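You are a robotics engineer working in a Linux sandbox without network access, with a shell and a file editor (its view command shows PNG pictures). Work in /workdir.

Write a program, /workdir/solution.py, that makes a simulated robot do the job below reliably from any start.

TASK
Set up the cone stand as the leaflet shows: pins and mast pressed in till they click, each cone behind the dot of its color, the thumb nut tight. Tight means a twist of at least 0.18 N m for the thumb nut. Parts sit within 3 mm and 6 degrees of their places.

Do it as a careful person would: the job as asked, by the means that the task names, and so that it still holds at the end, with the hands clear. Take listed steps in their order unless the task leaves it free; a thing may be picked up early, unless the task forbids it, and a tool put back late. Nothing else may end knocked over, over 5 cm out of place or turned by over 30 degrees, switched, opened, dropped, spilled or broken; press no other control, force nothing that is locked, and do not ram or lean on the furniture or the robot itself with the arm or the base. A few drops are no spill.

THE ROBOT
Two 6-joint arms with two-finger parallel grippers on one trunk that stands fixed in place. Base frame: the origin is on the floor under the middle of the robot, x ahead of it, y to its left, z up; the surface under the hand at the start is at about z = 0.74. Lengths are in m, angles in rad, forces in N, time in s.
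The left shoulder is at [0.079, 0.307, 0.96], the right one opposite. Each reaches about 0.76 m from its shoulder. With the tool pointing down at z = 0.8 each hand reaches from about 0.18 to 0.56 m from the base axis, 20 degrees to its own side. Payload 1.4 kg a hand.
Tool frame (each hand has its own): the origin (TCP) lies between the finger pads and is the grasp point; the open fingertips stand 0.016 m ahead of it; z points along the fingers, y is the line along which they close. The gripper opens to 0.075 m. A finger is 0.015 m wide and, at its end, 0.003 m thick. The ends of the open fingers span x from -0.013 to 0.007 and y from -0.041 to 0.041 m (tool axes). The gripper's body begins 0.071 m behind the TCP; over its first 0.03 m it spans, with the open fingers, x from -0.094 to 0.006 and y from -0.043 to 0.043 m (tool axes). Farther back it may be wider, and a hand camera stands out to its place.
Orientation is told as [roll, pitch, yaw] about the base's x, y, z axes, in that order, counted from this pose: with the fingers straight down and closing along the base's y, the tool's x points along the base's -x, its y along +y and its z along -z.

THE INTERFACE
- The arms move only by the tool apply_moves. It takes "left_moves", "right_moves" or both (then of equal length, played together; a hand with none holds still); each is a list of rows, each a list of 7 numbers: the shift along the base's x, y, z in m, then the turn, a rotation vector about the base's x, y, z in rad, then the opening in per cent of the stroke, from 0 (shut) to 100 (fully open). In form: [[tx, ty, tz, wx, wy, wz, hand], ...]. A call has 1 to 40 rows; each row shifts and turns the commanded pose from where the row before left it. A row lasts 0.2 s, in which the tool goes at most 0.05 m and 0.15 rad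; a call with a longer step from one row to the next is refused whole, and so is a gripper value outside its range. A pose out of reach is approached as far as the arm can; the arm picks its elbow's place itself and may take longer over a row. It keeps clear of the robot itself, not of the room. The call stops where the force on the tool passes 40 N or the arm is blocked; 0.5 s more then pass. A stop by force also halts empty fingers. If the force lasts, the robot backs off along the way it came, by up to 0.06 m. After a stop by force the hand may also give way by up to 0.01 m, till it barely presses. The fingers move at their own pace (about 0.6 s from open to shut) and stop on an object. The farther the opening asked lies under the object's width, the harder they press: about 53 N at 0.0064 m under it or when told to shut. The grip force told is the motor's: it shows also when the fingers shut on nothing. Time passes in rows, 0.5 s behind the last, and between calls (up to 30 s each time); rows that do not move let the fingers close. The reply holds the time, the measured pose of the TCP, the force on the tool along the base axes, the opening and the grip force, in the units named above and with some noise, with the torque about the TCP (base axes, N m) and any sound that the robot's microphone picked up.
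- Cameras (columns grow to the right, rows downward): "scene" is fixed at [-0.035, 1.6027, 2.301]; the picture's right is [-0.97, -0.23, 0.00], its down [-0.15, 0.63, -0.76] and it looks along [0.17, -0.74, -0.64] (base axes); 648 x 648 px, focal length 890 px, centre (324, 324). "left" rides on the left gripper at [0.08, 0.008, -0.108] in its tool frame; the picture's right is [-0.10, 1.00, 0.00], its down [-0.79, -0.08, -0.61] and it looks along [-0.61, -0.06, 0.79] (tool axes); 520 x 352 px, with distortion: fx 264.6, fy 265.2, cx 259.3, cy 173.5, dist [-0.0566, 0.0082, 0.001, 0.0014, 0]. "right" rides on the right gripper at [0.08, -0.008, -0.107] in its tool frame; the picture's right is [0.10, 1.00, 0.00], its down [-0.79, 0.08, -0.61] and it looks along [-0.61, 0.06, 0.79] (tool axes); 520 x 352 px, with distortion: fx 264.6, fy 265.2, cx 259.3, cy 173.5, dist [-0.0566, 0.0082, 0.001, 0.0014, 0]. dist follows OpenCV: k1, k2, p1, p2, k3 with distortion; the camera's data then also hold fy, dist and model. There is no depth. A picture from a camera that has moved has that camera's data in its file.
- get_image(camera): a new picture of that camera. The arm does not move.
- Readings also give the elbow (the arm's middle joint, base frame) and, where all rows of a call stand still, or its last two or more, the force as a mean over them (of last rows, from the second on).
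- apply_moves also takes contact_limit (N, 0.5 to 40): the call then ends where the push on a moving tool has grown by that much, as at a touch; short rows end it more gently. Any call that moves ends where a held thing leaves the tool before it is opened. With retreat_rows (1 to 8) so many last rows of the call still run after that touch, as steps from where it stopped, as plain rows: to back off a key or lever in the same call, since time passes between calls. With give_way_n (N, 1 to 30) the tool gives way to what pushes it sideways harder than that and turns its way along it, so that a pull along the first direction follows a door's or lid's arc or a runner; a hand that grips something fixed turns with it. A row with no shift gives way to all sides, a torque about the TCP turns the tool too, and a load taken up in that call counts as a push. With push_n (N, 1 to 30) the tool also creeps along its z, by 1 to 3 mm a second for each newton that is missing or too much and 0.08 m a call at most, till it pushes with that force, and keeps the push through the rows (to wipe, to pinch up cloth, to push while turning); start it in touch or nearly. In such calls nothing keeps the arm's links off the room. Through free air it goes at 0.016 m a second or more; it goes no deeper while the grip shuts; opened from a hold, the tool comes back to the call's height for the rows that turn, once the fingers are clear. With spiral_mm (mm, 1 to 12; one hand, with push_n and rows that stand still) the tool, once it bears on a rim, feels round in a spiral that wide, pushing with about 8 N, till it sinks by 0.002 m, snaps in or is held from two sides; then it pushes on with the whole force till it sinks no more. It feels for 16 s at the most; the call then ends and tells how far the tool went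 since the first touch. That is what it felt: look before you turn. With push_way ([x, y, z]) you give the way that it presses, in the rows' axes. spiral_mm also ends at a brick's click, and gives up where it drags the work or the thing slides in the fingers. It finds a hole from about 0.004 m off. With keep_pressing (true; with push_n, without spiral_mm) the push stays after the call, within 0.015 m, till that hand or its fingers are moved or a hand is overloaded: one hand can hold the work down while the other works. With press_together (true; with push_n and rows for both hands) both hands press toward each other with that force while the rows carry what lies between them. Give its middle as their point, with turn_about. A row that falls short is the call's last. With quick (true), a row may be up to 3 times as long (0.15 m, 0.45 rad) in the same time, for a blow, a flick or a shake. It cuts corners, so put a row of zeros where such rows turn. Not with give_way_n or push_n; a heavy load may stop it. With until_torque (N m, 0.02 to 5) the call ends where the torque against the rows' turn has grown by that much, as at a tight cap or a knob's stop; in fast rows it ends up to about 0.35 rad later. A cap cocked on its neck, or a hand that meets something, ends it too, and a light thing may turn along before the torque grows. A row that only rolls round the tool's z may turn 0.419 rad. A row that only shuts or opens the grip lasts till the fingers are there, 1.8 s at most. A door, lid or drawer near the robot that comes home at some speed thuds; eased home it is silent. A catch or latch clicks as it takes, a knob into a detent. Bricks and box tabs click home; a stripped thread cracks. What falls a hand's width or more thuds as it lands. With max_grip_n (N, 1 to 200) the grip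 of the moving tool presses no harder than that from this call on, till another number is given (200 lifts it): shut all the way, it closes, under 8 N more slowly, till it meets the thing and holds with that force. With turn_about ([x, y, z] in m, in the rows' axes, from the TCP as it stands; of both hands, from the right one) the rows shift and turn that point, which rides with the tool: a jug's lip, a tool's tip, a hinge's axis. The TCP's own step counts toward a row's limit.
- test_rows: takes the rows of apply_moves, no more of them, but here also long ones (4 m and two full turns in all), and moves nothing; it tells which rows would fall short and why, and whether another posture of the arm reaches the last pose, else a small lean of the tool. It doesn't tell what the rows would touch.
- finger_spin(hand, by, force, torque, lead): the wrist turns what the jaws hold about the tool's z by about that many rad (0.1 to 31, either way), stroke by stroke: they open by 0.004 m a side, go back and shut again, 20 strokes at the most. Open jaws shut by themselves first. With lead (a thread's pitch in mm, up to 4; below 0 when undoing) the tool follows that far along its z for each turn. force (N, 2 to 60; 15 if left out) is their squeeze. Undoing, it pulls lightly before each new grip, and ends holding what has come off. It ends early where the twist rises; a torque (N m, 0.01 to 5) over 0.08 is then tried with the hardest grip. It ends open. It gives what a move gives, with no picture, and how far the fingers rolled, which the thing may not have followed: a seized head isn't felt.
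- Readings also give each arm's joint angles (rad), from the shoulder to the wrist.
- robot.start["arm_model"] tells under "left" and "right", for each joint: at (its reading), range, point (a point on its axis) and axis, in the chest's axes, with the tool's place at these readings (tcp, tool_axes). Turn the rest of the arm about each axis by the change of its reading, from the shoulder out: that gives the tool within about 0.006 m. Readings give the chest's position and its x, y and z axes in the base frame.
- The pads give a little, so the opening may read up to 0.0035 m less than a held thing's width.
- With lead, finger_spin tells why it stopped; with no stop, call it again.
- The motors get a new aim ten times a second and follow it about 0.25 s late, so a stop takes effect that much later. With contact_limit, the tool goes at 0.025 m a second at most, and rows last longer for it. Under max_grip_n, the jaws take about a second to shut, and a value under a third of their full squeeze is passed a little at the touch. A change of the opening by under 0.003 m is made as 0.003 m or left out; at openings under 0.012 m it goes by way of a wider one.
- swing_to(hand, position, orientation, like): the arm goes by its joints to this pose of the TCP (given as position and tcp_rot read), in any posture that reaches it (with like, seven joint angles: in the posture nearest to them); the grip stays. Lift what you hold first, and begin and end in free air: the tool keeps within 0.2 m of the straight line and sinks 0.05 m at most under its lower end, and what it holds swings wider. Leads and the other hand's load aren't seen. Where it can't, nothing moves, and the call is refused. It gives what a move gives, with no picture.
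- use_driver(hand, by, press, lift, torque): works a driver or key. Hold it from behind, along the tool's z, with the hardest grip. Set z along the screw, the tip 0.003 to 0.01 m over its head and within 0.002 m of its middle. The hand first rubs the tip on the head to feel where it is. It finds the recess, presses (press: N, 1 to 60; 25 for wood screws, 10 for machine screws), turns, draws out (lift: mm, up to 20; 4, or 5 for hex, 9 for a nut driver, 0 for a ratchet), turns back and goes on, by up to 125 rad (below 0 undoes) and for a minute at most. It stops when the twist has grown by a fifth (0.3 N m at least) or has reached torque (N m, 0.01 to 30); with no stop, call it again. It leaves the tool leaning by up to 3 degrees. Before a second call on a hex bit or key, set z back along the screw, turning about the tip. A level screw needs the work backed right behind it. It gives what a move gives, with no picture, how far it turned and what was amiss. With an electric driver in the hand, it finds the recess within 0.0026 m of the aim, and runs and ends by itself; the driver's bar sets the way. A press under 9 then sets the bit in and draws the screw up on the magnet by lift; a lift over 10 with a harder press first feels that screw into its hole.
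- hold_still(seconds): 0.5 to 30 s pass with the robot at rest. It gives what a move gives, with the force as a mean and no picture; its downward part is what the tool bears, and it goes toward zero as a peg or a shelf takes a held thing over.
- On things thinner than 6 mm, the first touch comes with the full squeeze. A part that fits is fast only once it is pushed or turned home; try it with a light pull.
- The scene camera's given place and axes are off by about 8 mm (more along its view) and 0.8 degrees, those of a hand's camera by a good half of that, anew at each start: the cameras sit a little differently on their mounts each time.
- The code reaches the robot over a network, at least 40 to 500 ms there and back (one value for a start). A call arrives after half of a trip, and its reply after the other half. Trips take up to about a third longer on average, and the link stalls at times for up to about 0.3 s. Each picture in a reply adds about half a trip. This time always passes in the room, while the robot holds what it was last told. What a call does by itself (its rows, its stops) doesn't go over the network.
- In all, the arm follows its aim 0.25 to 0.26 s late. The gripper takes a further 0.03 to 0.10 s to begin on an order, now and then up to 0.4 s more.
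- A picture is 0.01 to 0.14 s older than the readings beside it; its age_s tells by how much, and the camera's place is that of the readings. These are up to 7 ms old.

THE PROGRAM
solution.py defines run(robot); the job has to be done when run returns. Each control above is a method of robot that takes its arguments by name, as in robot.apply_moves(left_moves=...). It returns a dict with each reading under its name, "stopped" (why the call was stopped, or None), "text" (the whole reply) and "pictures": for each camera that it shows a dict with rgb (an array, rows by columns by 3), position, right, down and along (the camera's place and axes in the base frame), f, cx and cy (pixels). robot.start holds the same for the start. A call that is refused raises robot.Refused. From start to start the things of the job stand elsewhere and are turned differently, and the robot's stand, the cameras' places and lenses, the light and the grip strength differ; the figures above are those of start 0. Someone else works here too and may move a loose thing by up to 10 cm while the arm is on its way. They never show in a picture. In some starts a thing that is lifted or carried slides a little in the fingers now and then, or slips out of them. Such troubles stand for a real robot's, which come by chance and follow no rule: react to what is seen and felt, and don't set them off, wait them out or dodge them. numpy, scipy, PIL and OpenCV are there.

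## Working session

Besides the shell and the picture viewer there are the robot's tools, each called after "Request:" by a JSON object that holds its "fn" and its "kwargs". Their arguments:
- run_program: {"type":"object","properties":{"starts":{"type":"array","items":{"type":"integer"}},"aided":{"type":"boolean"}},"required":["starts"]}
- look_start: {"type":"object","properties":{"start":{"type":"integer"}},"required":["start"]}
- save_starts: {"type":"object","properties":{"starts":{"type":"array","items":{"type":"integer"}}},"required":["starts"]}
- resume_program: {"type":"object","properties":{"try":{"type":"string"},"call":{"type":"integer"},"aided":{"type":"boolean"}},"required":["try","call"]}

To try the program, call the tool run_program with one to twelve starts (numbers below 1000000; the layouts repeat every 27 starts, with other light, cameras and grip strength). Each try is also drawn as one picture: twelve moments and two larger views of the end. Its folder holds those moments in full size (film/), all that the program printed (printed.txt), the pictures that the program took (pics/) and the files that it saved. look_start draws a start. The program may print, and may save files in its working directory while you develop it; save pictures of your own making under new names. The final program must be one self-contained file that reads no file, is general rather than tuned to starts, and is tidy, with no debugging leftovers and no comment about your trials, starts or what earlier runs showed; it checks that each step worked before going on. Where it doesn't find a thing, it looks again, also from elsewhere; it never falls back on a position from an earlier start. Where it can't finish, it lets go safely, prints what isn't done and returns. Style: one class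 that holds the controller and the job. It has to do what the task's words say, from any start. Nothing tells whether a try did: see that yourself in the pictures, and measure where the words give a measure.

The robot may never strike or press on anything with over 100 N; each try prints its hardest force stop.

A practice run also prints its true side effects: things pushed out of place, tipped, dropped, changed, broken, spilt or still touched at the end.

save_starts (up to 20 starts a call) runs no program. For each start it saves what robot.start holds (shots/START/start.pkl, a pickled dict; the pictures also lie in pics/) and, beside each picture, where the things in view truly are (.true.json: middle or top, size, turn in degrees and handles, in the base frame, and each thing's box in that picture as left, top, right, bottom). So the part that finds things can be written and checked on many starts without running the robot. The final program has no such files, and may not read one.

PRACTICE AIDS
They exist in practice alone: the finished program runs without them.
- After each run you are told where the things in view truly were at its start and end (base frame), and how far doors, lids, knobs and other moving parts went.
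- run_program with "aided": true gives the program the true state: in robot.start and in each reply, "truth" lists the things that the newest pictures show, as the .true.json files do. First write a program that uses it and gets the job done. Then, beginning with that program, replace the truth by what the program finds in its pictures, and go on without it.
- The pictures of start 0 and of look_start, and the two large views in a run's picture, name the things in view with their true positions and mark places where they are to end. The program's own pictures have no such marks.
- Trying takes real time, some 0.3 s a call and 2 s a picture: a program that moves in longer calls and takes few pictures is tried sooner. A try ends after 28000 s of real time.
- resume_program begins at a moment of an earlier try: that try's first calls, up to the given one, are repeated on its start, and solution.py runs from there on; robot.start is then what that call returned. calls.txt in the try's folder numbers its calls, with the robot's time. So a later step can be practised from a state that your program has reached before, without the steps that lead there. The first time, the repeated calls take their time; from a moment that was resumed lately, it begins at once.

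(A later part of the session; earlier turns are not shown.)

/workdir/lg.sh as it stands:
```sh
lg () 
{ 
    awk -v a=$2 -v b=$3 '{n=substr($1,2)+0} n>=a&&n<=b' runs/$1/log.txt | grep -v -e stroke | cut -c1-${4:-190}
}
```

View /workdir/v/a.png

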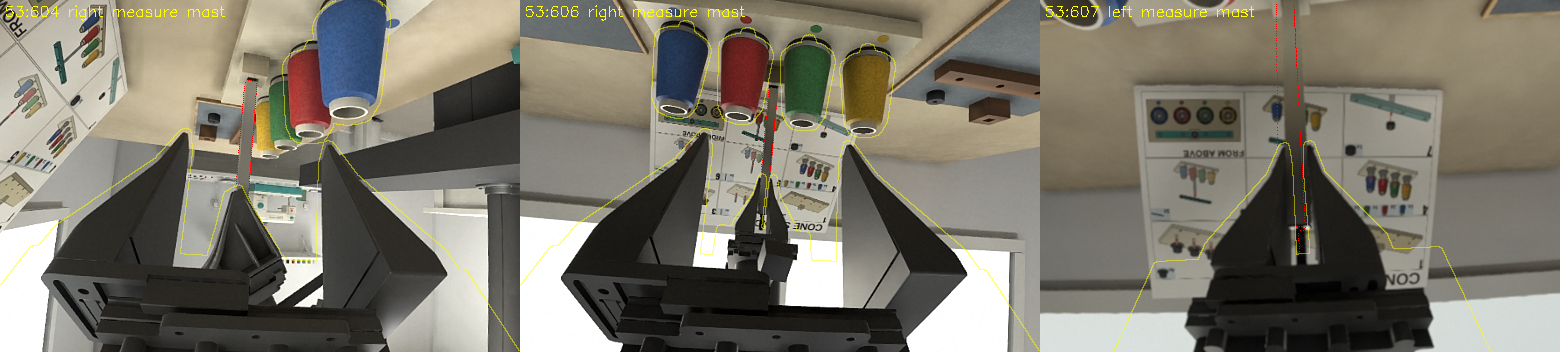

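```bash
cd /workdir && . lg.sh; lg 030_start42 673 790 130 | grep -v -e wide -e swing | head -64; lg 030_start27 182 286 130 | grep -v -e wide -e "measure" | head -60
```

```text
[673 t1208] confirm bar [0.89, 0.84] [ 0.3 -0.1 -0.1  0.1 -0.1 -0.1]
[673 t1208]   placed True ERR [-0.  -0.2  0. ] tilt 0.0/0
[673 t1208] checkpoint 18_nut call 673 cpu 208
[673 t1208] GRASP nut  left az 75 lean 38 follow 1 roll 0 past 0 ease 0.78 [595.8 171.  744.2] yaw -90.1 tilt 1.9
[677 t1221]   fit sight nut 1.00 d [-3.  -8.9  1.3] z 745.5 tilt 1.3
[679 t1223]   fit sight nut 0.96 d [-1.8  0.9  1.1] z 746.6 tilt 1.1
[681 t1225]   fit sight nut 0.78 d [-0.7  1.5  0.7] z 747.3 tilt 1.5
[684 t1230]   shut 24.8
[686 t1232] measure nut [0.91] marks 0/0 grip [-0.7 -2.   0.1 -0.8  0.5  0.1]
[686 t1232] DELIVER nut bar [450.2 -81.8 939. ] yaw 0.6 tilt 0.0
[688 t1238]   shown [np.int64(6)] 8
[688 t1238]   lookouts [array([ -50.2, -263.6,  119.8])]
[691 t1243] measure nut [0.79] marks 594/673 grip [-0.4  0.1  1.2  3.2 -0.1  0.2]
[691 t1243]     at [ 0.3  0.8 50. ] ERR [-3.1  4.8  2.9] tilt 3.4/1
[697 t1253] measure nut [0.84] marks 615/705 grip [ 2.8 -1.2 -0.9 -2.3 -0.8 -0.6]
[697 t1253]     at [-0.5 -2.1 14.7] ERR [-3.2  3.6  2.6] tilt 2.1/4
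[700 t1256] measure nut [0.84] marks 609/699 grip [-0.3  0.3  0.6 -1.1  0.4  0.7]
[700 t1256]     at [ 0.5 -0.4 14.6] ERR [-3.4  4.2  2.5] tilt 1.2/2
[701 t1259]   press 0 w0.0 aim 6.6 at [ 0.6 -0.5 14.9] rot [ 1.1 -0.3  0.3] F [ 5.2 -5.5  3.9]
[702 t1261]   press 2 w0.8 aim 6.9 at [ 0.6 -1.2 13.6] rot [ 0.7 -0.1 -0.4] F [-6.7  5.9  0.5]
[704 t1261] measure nut [0.91] marks 615/708 grip [-1.2 -0.4  1.4 -0.5  0.9  1.2]
[704 t1261]     at [ 0.8 -0.  15. ] ERR [-3.3  4.7  1.9] tilt 0.8/0
[709 t1268] measure nut [0.91] marks 616/706 grip [ 0.  -0.2 -1.1 -0.4  0.7  1. ]
[709 t1268]     at [-0.7  0.  15.2] ERR [-3.8  5.7  2.1] tilt 0.8/1
[710 t1270]   press 0 w0.0 aim 7.2 at [ 0.5 -0.9 14.8] rot [ 0.6 -0.2 -0.1] F [ 6.1 -6.3  5.8]
[711 t1272]   press 2 w0.8 aim 6.8 at [ 0.9 -0.6 13.3] rot [ 0.9  0.  -0.1] F [-1.   0.3  5.3]
[713 t1272] measure nut [0.86] marks 603/701 grip [ 0.2 -0.1  1.8 -0.4  0.4  0.7]
[713 t1272]     at [ 0.8 -0.7 15.1] ERR [-3.3  6.   2. ] tilt 0.7/1
[717 t1277] measure nut [0.86] marks 609/703 grip [ 0.   0.5 -1.1 -0.5 -0.7 -2.7]
[717 t1277]     at [-0.2 -0.5 15. ] ERR [-3.   5.3  1.9] tilt 1.1/2
[722 t1285] measure nut [0.76] marks 626/720 grip [-0.7  0.1  0.3  0.3  1.1  1.1]
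[722 t1285]     at [ 1.   0.6 14.9] ERR [-3.2  5.3  1.8] tilt 1.4/1
[723 t1288]   press 0 w0.0 aim 6.9 at [ 2.  -1.2 14.4] rot [ 1.  -0.2  0.2] F [ 0.8 -1.2  4.7]
[724 t1289]   press 2 w0.8 aim 6.4 at [ 2.6 -1.9 14.6] rot [ 1.5 -0.2 -0.1] F [-0.3 -0.5  5. ]
[726 t1289] measure nut [0.98] marks 626/728 grip [-0.5 -0.5  0.  -2.4 -0.4  1.2]
[726 t1289]     at [ 2.4 -1.3 14.6] ERR [-3.4  5.6  2.5] tilt 1.1/3
[732 t1299] measure nut [0.91] marks 627/722 grip [ 1.5 -1.8 -0.6 -1.8 -0.4 -2.1]
[732 t1299]     at [-1.9  0.7 15. ] ERR [-4.6  5.3  1.9] tilt 2.0/2
[735 t1302] measure nut [0.98] marks 639/737 grip [-0.7  0.3  1.  -0.5  0.  -3.1]
[735 t1302]     at [ 2.   0.6 14.7] ERR [-5.   5.4  1.6] tilt 0.6/1
[738 t1306] measure nut [0.98] marks 670/758 grip [ 0.2 -1.  -0.2 -0.7  0.1 -5.7]
[738 t1306]     at [ 0.  -0.  14.8] ERR [-4.9  5.6  1.7] tilt 0.8/0
[743 t1314] measure nut [0.91] marks 669/793 grip [ 0.2 -0.3 -0.9 -0.5  0.  -1.1]
[743 t1314]     at [ 0.6  0.7 14.7] ERR [-5.4  5.4  1.6] tilt 0.4/0
[744 t1316]   press 0 w0.0 aim 6.7 at [ 3.  -3.6 14.4] rot [ 1.  -0.1 -0.3] F [ 5.  -5.7  5.8]
[746 t1316] measure nut [0.84] marks 678/784 grip [-1.9  0.6  0.3 -0.4 -0.3 -0.8]
[746 t1316]     at [ 4.4 -2.2 14.7] ERR [-5.6  4.7  1.6] tilt 0.7/1
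[751 t1324] measure nut [0.82] marks 678/780 grip [ 1.6 -0.6  0.  -0.6  0.1  1.7]
[751 t1324]     at [-2.5 -1.1 14.6] ERR [-5.5  5.6  1.5] tilt 0.3/1
[757 t1333] measure nut [0.8] marks 669/781 grip [ 0.1 -0.9  0.4 -0.3  0.3  2.2]
[757 t1333]     at [-2.3  1.4 14.7] ERR [-6.3  6.1  1.6] tilt 0.8/0
[761 t1339] measure nut [0.85] marks 663/765 grip [ 0.2  0.3  0.6  0.1  0.1 -5.2]
[761 t1339]     at [-1.1 -0.4 14.6] ERR [-6.   6.3  1.5] tilt 0.3/0
[764 t1342] measure nut [1.0, 0.78] marks 684/796 grip [-0.8  6.9 -4.1 -6.4  2.3 -0.2]
[764 t1342]     at [ 5.  -2.5 11.1] ERR [ 1.5  1.7 -2.1] tilt 6.8/0
[765 t1346]   press 0 w0.0 aim 3.5 at [ 2.7 -3.5 11.8] rot [ 1.9 -0.4 -0.2] F [ 4.5 -4.   2.3]
[767 t1346] measure nut [0.92, 0.79] marks 674/802 grip [-2.1  1.   0.2 -0.1  0.2  0.4]
[767 t1346]     at [ 4.6 -2.2 12. ] ERR [ 1.5  1.7 -2.1] tilt 1.8/9
[773 t1357] measure nut [0.85] marks 694/813 grip [ 1.7 -1.   0.2 -0.   0.3 -0.4]
[773 t1357]     at [ 0.1 -0.3 18. ] ERR [ 1.1  1.4 -2.1] tilt 0.5/8
[778 t1364] measure nut [0.69, 0.85] marks 700/822 grip [-0.2  0.5 -0.1 -0.1 -0.2  0.1]
[778 t1364]     at [ 0.6  1.  15.9] ERR [ 1.6  1.8 -2.2] tilt 0.1/8
[779 t1368]   press 0 w0.0 aim 7.9 at [ 0.3  1.1 10.2] rot [-0.2 -0.1  0.1] F [ 0.7 -1.6  3.4]
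[780 t1369]   press 0 w0.0 aim 3.5 at [0.3 0.1 9.9] rot [0.5 0.5 0.2] F [ 1.9 -1.5  6. ]
[182 t328] confirm pin [0.78, 0.92] [ 0.1 -0.1 -1.3 -1.5 -0.8 -0.1]
[182 t328]   placed True ERR [-1.  1.  0.] tilt 0.0/1
[182 t328] checkpoint 03_pin call 182 cpu 57
[182 t328] GRASP pin  left az 345 lean 25 follow 1 roll 0 past 0 ease 0.99 [430.5 204.6 751.7] yaw 3.8 tilt 0.4
[186 t343]   fit sight pin 0.96 d [-0.3  3.2 -0.2] z 751.5 tilt 0.7
[188 t345]   fit sight pin 0.86 d [ 0.3 -1.7 -0.4] z 751.1 tilt 0.4
[190 t347]   fit sight pin 0.97 d [ 0.7 -1.5 -0.8] z 750.3 tilt 0.5
[192 t350]   shut 10.6
[193 t351]     draw 0 [ 1.2 -0.3  9. ] [-0.  -0.1 -0. ]
[195 t352] DELIVER pin base [378.   24.9 749. ] yaw 0.4 tilt 0.0
[197 t359]   shown [np.int64(35)] 35
[197 t359]   lookouts [array([ 125.4, -261.5,  135.2])]
[200 t366]     at [ 0.9  2.1 46.2] ERR [-0.5  0.   0.2] tilt 0.7/1
[205 t375]     at [-2.  -1.  14.6] ERR [-0.8  1.2  0.6] tilt 0.3/1
[210 t384]     at [-0.1  0.4 15.1] ERR [-0.2  0.6  1.1] tilt 0.3/1
[211 t387]   press 0 w0.0 aim 7.1 at [-1.2 -1.5 10.8] rot [-0.2 -0.3 -0.3] F [-2.3  2.9  2.9]
[212 t389]   press 2 w0.8 aim 2.8 at [ 0.7 -0.4  9.3] rot [-0.3 -0.4  0.3] F [-0.7  0.5  8. ]
[214 t389]     at [ 0.1 -0.1  8.8] ERR [-0.9  1.1  0.8] tilt 0.3/1
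[218 t396]     at [-0.2  1.1 12.2] ERR [0.2 0.6 0.2] tilt 0.9/1
[221 t401]     at [ 1.5 -1.1 16.3] ERR [0.1 0.1 0.3] tilt 0.7/0
[227 t411]     at [-1.2  2.5 14.4] ERR [-0.8  0.9  0.4] tilt 1.0/1
[231 t418]     at [ 0.2 -0.4 15.4] ERR [-0.1  0.9  0.4] tilt 0.7/0
[232 t422]   press 0 w0.0 aim 7.4 at [ 0.4 -2.7 12.1] rot [-0.3 -0.7 -0.4] F [-3.2  4.4  2.3]
[233 t424]   press 2 w0.8 aim 4.1 at [ 1.7 -1.3 12.1] rot [-0.3 -0.6  0.1] F [-3.4  2.8  7.3]
[235 t424]     at [ 2.4 -1.8 12.8] ERR [0.1 0.9 0.8] tilt 1.1/1
[241 t434]     at [-0.8  1.2 10.7] ERR [-2.9  3.3 -1.5] tilt 6.2/2
[245 t442]     at [ 1.  -0.9 16. ] ERR [-2.3  3.6 -1. ] tilt 0.8/8
[251 t453]     at [-0.7 -0.2 14.6] ERR [-3.   3.8 -1.4] tilt 0.5/9
[252 t456]   press 0 w0.0 aim 6.6 at [ 0.5 -0.5  8.4] rot [-0.2 -0.2  0. ] F [-3.1  1.3  2. ]
[253 t457]   press 0 w0.0 aim 1.0 at [-0.1 -1.9  7.6] rot [-0.2 -0.3 -0.1] F [-0.4  0.4  4.7]
[254 t459]   press 2 w0.8 aim 1.0 at [ 1.  -1.6  7.7] rot [-0.2 -0.4 -0.1] F [-3.3  1.5  5.4]
[255 t461]   press 3 w1.6 aim 1.0 at [ 1.  -0.6  6.5] rot [-0.2 -0.2  0.2] F [ 0.  -1.9  8.1]
[256 t465]   press scrub 1.4 at [-0.1 -2.1  6.5] rot [-0.2 -0.2 -0.7]
[258 t465]     at [ 1.2 -1.4  7.7] ERR [-2.9  3.9 -1.3] tilt 0.5/9
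[258 t465]   softness 3.6
[259 t470]   press 15 w0.0 aim 0.0 at [ 1.4 -2.5  7. ] rot [-0.2 -0.5  0.1] F [ 4.2 -2.5  5.4]
[260 t472]   press 21 w0.0 aim 0.0 at [ 2.7 -0.7  6.6] rot [-0.2 -0.5 -0. ] F [-0.3 -1.7  4.1]
[261 t474]   press 27 w0.0 aim 0.0 at [ 1.4 -0.8  5.3] rot [-0.2 -0.3 -0.1] F [-3.1  1.4  5.4]
[262 t476]   press 32 w0.0 aim 0.0 at [ 1.3 -1.8  6. ] rot [-0.2 -0.5 -0.2] F [-2.4  2.1  5.5]
[263 t478]   press 37 w0.0 aim 0.0 at [ 0.6 -1.3  5.4] rot [-0.2 -0.2 -0.6] F [ 1.  -0.9  3.3]
[264 t479]    >> stopped in row 4 (left hand): the force on the tool passed its limit at 44 N (the readings are from after the sto
[264 t479]   press 42 w0.0 aim 0.0 at [ 1.4 -1.4  6.1] rot [-0.1 -0.2 -0.5] F [1.1 0.1 4.3]
[268 t482] confirm pin [0.81, 0.69] [-0.1 -0.2  0.2  1.6  0.6 -0. ]
[268 t482]   placed False ERR [-1.  2. -3.] tilt 0.0/3
[268 t482] checkpoint 04_pin call 268 cpu 90
[268 t482] REFIT pin
[268 t482] GRASP pin  left az 315 lean 18 follow 1 roll 0 past 0 ease 0.13 [378.4  25.2 753. ] yaw 0.2 tilt 0.0
[279 t499]   shut 10.8
[279 t499]   softness 3.8
[280 t502]   press 15 w0.0 aim 0.0 at [0.1 0.2 1.9] rot [-0.2  0.   0.2] F [ 2.4 -4.   3.6]
[281 t504]   press 21 w0.0 aim 0.0 at [-0.4 -0.5  1.5] rot [-0.2 -0.1  0. ] F [-0.5  0.9  3.5]
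[282 t505]    >> heard: snap | stopped in row 5 (left hand): the force on the tool passed its limit at 40 N (the readings are from
[282 t505]   press 27 w0.0 aim 0.0 at [-0.5  0.3 -3.1] rot [0.  0.3 0. ] F [ 3.1 -1.8  1.1]
[286 t508] confirm pin [0.87] [ 0.3  0.  -1.   0.   0.2 -0. ]
[286 t508]   placed True ERR [-1.  1.  0.] tilt 0.0/3
[286 t508] checkpoint 05_pin call 286 cpu 92
[286 t508] GRASP pin  right az 45 lean 32 follow 1 roll 0 past 0 ease 0.91 [434.5 144.7 751.2] yaw 3.8 tilt 0.4
```

```bash
cd /workdir && . lg.sh; lg 030_start46 105 172 150 | grep -v -e wide;  lg 030_start46 478 509 150 | grep -v -e wide; lg 030_start42 425 461 150 | grep -v wide; lg 030_start42 261 281 150;  lg 030_start53 403 420 150; MASK=1 python3 vw.py "030_start46:[113,115,117,137]" 1 0 0 2
```

```text
[106 t179] measure holder [0.96] marks 0/0 grip [ 0.3 -0.5  0.4  0.2  0.2 -0.1]
[106 t179]     at [-1.8 -1.9  2.9] ERR [ 1.1  1.9 -1.1] tilt 0.2/0
[107 t180]   press 0 w0.0 aim -3.0 at [ 2.8 -0.1 -0.9] rot [ 0.1  0.2 -0.1] F [-5.6  0.8  1.5]
[110 t183]   fit confirm holder 0.94 d [ 2.6 -0.3  0.3] z 748.3 tilt 1.3
[110 t183]   placed False ERR [0.5 3.7 0.3] tilt 1.3/0
[110 t183] PULL [569.6 -74.9 740. ] yaw -3.1 tilt 0.0 -> [384.5 -74.9 740. ] yaw -3.1 tilt 0.0
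[110 t183] GRASP socket  right az 0 lean 41 follow 1 roll 0 past 0 ease 0.95 [612.6 -77.3 761. ] yaw -3.1 tilt 0.0
[117 t192]   fit check_surroundings holder 0.24 d [16.2  1.   1.7] z 744.5 tilt 4.1
[117 t192] TROUBLE RuntimeError('the holder has been moved') ['fit_next:2235', 'bring_base_near:2169', 'pull_base:2422', 'pull_base:2184', 'grasp:2390
[117 t192] recover
[130 t215]   fit find_lost holder 0.83 d [12.3 -0.6 -0. ] z 744.0 tilt 0.6
[130 t215] PULL [569.8 -72.9 740. ] yaw -3.3 tilt 0.0 -> [386.  -72.9 740. ] yaw -3.3 tilt 0.0
[130 t215] GRASP socket  right az 0 lean 41 follow 1 roll 0 past 0 ease 0.95 [612.7 -75.3 761. ] yaw -3.3 tilt 0.0
[137 t222]   fit check_surroundings holder 0.30 d [14.6  4.2  3.3] z 747.3 tilt 6.1
[137 t222] TROUBLE RuntimeError('the holder has been moved') ['fit_next:2235', 'bring_base_near:2169', 'pull_base:2422', 'pull_base:2184', 'grasp:2390
[137 t222] recover
[150 t245]   fit find_lost holder 0.86 d [ 8.3 -0.7 -0.4] z 743.6 tilt 0.8
[150 t245] PULL [569.6 -72.6 740. ] yaw -3.3 tilt 0.0 -> [386.2 -72.6 740. ] yaw -3.3 tilt 0.0
[150 t245] GRASP socket  right az 0 lean 41 follow 1 roll 0 past 0 ease 0.95 [612.6 -75.1 761. ] yaw -3.3 tilt 0.0
[157 t252]   fit check_surroundings holder 0.41 d [15.3  3.6  3.4] z 747.0 tilt 5.4
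[157 t252] TROUBLE RuntimeError('the holder has been moved') ['fit_next:2235', 'bring_base_near:2169', 'pull_base:2422', 'pull_base:2184', 'grasp:2390
[157 t252] recover
[170 t275]   fit find_lost holder 0.82 d [ 7.3 -0.4 -0.3] z 743.7 tilt 1.4
[170 t275] PULL [569.5 -72.4 740. ] yaw -3.3 tilt 0.0 -> [386.3 -72.4 740. ] yaw -3.3 tilt 0.0
[170 t275] GRASP socket  right az 0 lean 41 follow 1 roll 0 past 0 ease 0.95 [612.4 -74.9 761. ] yaw -3.3 tilt 0.0
[478 t777] confirm holder [0.81, 0.76] [ 0.3 -0.5 -0.6  1.3 -0.5 -0.2]
[478 t777]   placed True ERR [-0.5  0.2  0. ] tilt 0.0/0
[478 t777] checkpoint 08_holder call 478 cpu 141
[478 t777] GRASP holder  left az 75 lean 46 follow 1 roll 0 past 0 ease 0.27 [690.3  47.2 735.2] yaw -89.5 tilt 2.5
[482 t794]   fit sight holder 0.98 d [12.2 -4.5 -0.5] z 734.7 tilt 1.5
[482 t794] TROUBLE RuntimeError('there is no room to take the holder that way') ['fit_next:2241', 'take:1881', 'hold:1873', 'grasp:2390', 'grasp:1855'
[482 t794] recover
[489 t808] GRASP holder  left az 90 lean 50 follow 1 roll 0 past -9 ease 0.21 [702.6  42.7 734.7] yaw -91.0 tilt 1.5
[492 t817]   fit sight holder 0.90 d [-1.1 -0.6  0.1] z 734.9 tilt 1.5
[494 t819]   fit sight holder 0.79 d [-0.6 -1.6 -1.2] z 733.6 tilt 1.9
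[496 t821]   fit sight holder 0.93 d [ 4.  -2.1  2.3] z 735.9 tilt 1.1
[498 t824]   shut 35.6
[500 t825] measure holder [0.84] marks 0/0 grip [ 0.  -1.  -5.5 -0.3  0.2 -0.5]
[501 t827] DELIVER holder None [424. 176. 748.] yaw 0.0 tilt 0.0
[502 t830]   lookouts []
[503 t830] measure holder [0.68] marks 64/115 grip [ 0.9 -2.1 -1.6 -2.7 -2.4  0.7]
[503 t830]     at [ 0.1  0.4 38.3] ERR [-1.4  0.5 -0.7] tilt 3.3/0
[505 t834] measure holder [0.54] marks 76/108 grip [-0.5  0.5 -1.   1.9 -0.7  0.3]
[505 t834]     at [ 1.9 -1.1  0.9] ERR [-0.9  1.  -2.1] tilt 2.2/3
[506 t836]   press 0 w0.0 aim -3.0 at [ 3.  -1.7 -1.1] rot [ 0.5 -0.3 -0.1] F [-1.7  1.9  0.1]
[509 t838]   fit confirm holder 0.71 d [ 6.7 -2.8 -0.7] z 747.3 tilt 2.9
[509 t838]   placed False ERR [ 3.1 -2.3 -0.7] tilt 2.9/0
[509 t838] checkpoint 09_holder call 509 cpu 156
[509 t838] GRASP holder  left az 345 lean 35 follow 1 roll 0 past 0 ease 0.67 [430.7 173.2 747.3] yaw -0.4 tilt 2.9
[425 t769] measure mast [0.95, 0.95] marks 252/325 grip [0.9 2.5 2.2 0.2 0.1 0.1]
[425 t769]     at [1.6 2.3 5.8] ERR [1.3 1.6 0.8] tilt 0.3/0
[429 t775] confirm mast [0.95, 0.85] [ 0.1  0.3 -1.5  0.1 -0.1  3.7]
[429 t775]   placed False ERR [-0.  -0.2  4. ] tilt 0.0/0
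[429 t775] checkpoint 10_holder call 429 cpu 144
[429 t775] GRASP holder  left az 105 lean 50 follow 1 roll 0 past -9 ease 0.23 [724.7 257.7 740.4] yaw -89.8 tilt 2.6
[433 t792]   fit sight holder 0.98 d [18.4 -7.  -4.1] z 736.2 tilt 1.2
[433 t792] TROUBLE RuntimeError('there is no room to take the holder that way') ['fit_next:2241', 'take:1881', 'hold:1873', 'grasp:2390', 'grasp:1855'
[433 t792] recover
[440 t805] GRASP holder  left az 105 lean 50 follow 1 roll -17 past -9 ease 0.10 [743.1 250.7 736.2] yaw -90.7 tilt 1.2
[443 t813]   fit sight holder 1.00 d [ 0.5  0.4 -0.8] z 735.4 tilt 1.3
[445 t816]   fit sight holder 0.98 d [-2.4 -2.1 -0.5] z 734.9 tilt 1.6
[447 t817]   fit sight holder 0.95 d [ 2.5 -0.3 -0.4] z 734.4 tilt 1.2
[449 t821]   shut 36.0
[451 t823] measure holder [0.96] marks 0/0 grip [-3.   1.5 -5.6 -1.9  6.3 -0.5]
[451 t823] DELIVER holder None [424. 212. 748.] yaw 0.0 tilt 0.0
[452 t829]   lookouts []
[453 t829] measure holder [0.68] marks 29/30 grip [ 0.1  0.9  0.3 -0.2 -0.2  0.2]
[453 t829]     at [ 1.5 -2.9 39.4] ERR [-1.  -2.6 -0.6] tilt 0.5/1
[456 t834] measure holder [0.79] marks 20/22 grip [-0.  -0.3  0.7  0.3  0.3 -0.5]
[456 t834]     at [1.5 1.1 1.6] ERR [-0.3 -0.7  0.6] tilt 0.7/1
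[457 t836]   press 0 w0.0 aim -3.0 at [ 5.4 -0.1  0.6] rot [1.  0.5 0.2] F [-3.2  1.   2.9]
[458 t838]   press 2 w0.8 aim -3.0 at [ 5.  -0.7 -0.1] rot [ 1.1  0.4 -0.1] F [ 1.3 -0.3  7. ]
[461 t841]   fit confirm holder 0.68 d [7.1 1.6 0. ] z 748.0 tilt 1.7
[461 t841]   placed False ERR [ 0.1 -0.2  0. ] tilt 1.7/0
[461 t841] checkpoint 11_holder call 461 cpu 158
[461 t841] GRASP holder  right az 60 lean 46 follow 1 roll 0 past 0 ease 0.59 [431.1 213.6 748. ] yaw -0.2 tilt 1.7
[261 t482] confirm pin [0.89, 0.7] [ 0.4 -0.5 -2.7 -0.3 -0.1  0.1]
[261 t482]   placed True ERR [-0.9 -0.3  0. ] tilt 0.0/1
[261 t482] checkpoint 06_holder call 261 cpu 79
[261 t482] GRASP holder  left az 75 lean 28 follow 1 roll 0 past 0 ease 0.80 [461.2 240.6 744.8] yaw -90.1 tilt 0.2
[267 t502]   fit sight holder 0.75 d [ 3.1 -0.6 -0.3] z 744.5 tilt 1.9
[269 t504]   fit check_surroundings holder 0.12 d [12.9 -8.   2.3] z 746.7 tilt 5.6
[269 t504] TROUBLE RuntimeError('the holder has been moved') ['fit_next:2241', 'take:1881', 'hold:1873', 'grasp:2390', 'grasp:1855', 'sight:1919', 'ch
[269 t504] recover
[280 t524]   fit find_lost holder 0.90 d [3.3 0.5 0.9] z 744.9 tilt 0.7
[280 t524] GRASP holder  left az 90 lean 28 follow 1 roll 0 past 0 ease 0.80 [487.3 308.5 744.9] yaw -89.8 tilt 0.7
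[403 t777] confirm cone [0.81, 0.79] [ 1.1 -1.5 -1.  -0.6  0.5  1.1]
[403 t777]   placed True ERR [-1.5  1.6  0.5] tilt 0.0/0
[403 t777] checkpoint 10_cone call 403 cpu 154
[403 t777] GRASP cone green right az 105 lean 15 follow 1 roll 0 past 0 ease 0.97 [ 337.5 -258.5  746.3] yaw -89.7 tilt 0.2
[407 t791]   fit check_surroundings cone 0.14 d [ 1.3  3.  -0.4] z 745.9 tilt 0.2
[407 t791] TROUBLE RuntimeError('the cone has been moved') ['fit_next:2241', 'take:1881', 'hold:1873', 'grasp:2390', 'grasp:1855', 'sight:1919', 'chec
[407 t791] recover
[419 t813]   fit find_lost cone 0.87 d [ 4.6 -3.6  2.2] z 746.2 tilt 0.4
[419 t813] GRASP cone green right az 90 lean 15 follow 1 roll 0 past 0 ease 0.97 [ 408.6 -331.6  746.2] yaw -89.6 tilt 0.4
```

View /workdir/v/a.png

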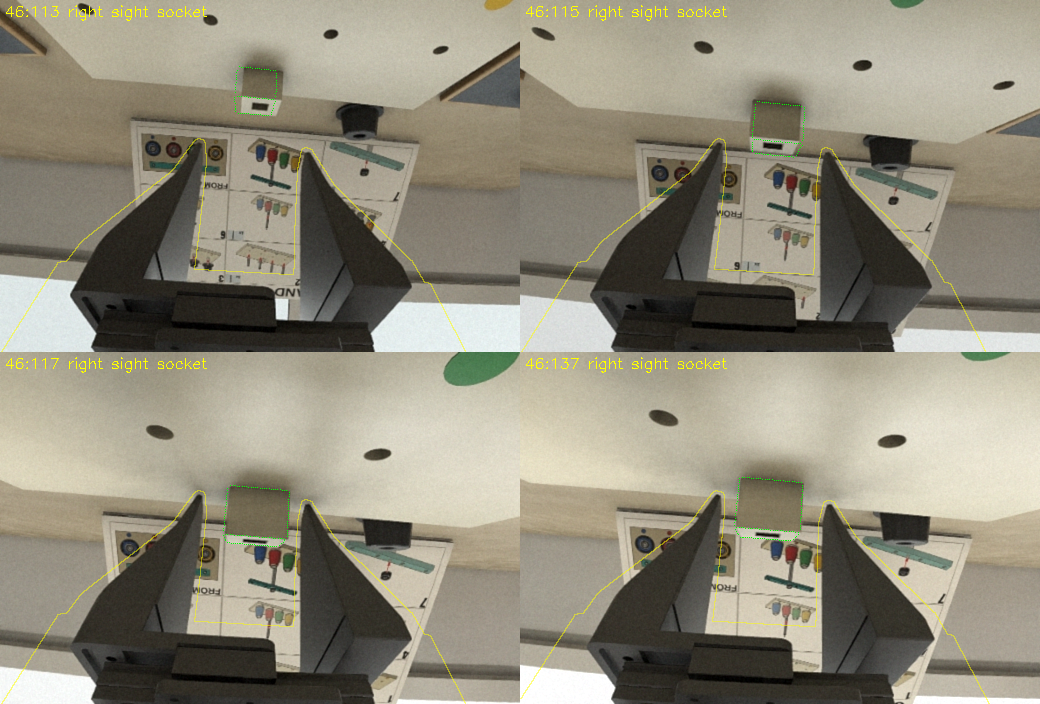

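```bash
cd /workdir && ls && wc -l src/*.py dev.py && cat mk.sh && cat ed.py
```

```text
__pycache__
a2.py
a3.py
a4.py
a5.py
a6.py
cal.pkl
cam.py
dev.py
dump.py
dump.txt
dump2.py
e1.py
e10.py
e11.py
e2.py
e3.py
e4.py
e5.py
e6.py
e7.py
e8.py
e9.py
ed.py
kin.py
lg.sh
lib.py
mk.sh
mont.py
off.py
old
pics
runs
shots
shots.py
sm.py
solution.py
src
start0
t1.py
t10.py
t11.py
t12.py
t13.py
t14.py
t15.py
t16.py
t17.py
t18.py
t19.py
t2.py
t20.py
t21.py
t22.py
t23.py
t24.py
t25.py
t26.py
t27.py
t28.py
t29.py
t3.py
t30.py
t31.py
t32.py
t33.py
t34.py
t35.py
t36.py
t37.py
t38.py
t4.py
t5.py
t6.py
t7.py
t8.py
t9.py
v
vw.py
x1.py
x2.py
x3.py
x4.py
x5.py
x6.py
xl.py
   271 src/a_geo.py
   315 src/b_vis.py
   325 src/c_parts.py
   469 src/d_ctl.py
   262 src/e_see.py
   211 src/f_plan.py
   473 src/g_job.py
   122 dev.py
  2448 total
#!/bin/bash
cd /workdir; cat src/[a-z]_*.py "$@" > solution.py; python3 -m py_compile solution.py
import re
def sub(path, old, new):
    t=open(path).read(); assert t.count(old)==1, (t.count(old), old[:60]); open(path,'w').write(t.replace(old,new))
def method(path, name, new):
    """replace a def (method or function) up to the next def/comment at the same indentation"""
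    t=open(path).read(); m=re.search(r'^( *)(@staticmethod\n *)?def '+name+r'\(', t, re.M); ind=m.group(1)
    e=re.compile(r'\n\n+(?= {0,%d}\S)'%len(ind)).search(t, m.end()); end=e.start() if e else len(t.rstrip('\n'))
    if not new: end=e.end()
    open(path,'w').write(t[:m.start()]+new.strip('\n')+t[end:])
A,B,C,D,E_,F,G=['src/'+n+'.py' for n in 'a_geo b_vis c_parts d_ctl e_see f_plan g_job'.split()]
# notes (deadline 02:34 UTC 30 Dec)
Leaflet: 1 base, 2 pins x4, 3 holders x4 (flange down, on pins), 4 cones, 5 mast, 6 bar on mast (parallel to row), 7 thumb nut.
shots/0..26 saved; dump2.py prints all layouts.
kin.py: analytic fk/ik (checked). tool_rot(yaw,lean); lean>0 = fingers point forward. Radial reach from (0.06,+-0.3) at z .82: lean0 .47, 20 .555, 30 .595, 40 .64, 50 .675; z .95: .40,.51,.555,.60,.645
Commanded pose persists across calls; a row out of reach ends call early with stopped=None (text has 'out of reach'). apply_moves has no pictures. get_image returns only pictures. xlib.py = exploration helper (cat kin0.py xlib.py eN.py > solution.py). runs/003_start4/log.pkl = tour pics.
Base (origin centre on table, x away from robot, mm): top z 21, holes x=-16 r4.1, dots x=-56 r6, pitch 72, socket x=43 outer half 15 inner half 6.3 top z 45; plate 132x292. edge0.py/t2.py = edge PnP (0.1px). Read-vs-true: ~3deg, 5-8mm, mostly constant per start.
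runs/004_start6,11/log.pkl: finger pics (tag finger) + calibration poses (tag cal). Base is loose & may be moved by 'someone' early (start 11: +55mm).
Joints: backlash-like deadband mrad ~[5,14,11,11,9,8]; decaying dither (8 rows, 1.5x) gives ~0.7mm. Real time ~0.7 s per sim s, 2 starts ran in parallel.
'arm would meet the other arm' also cuts a call short (cmd pose then = where it got to).
```

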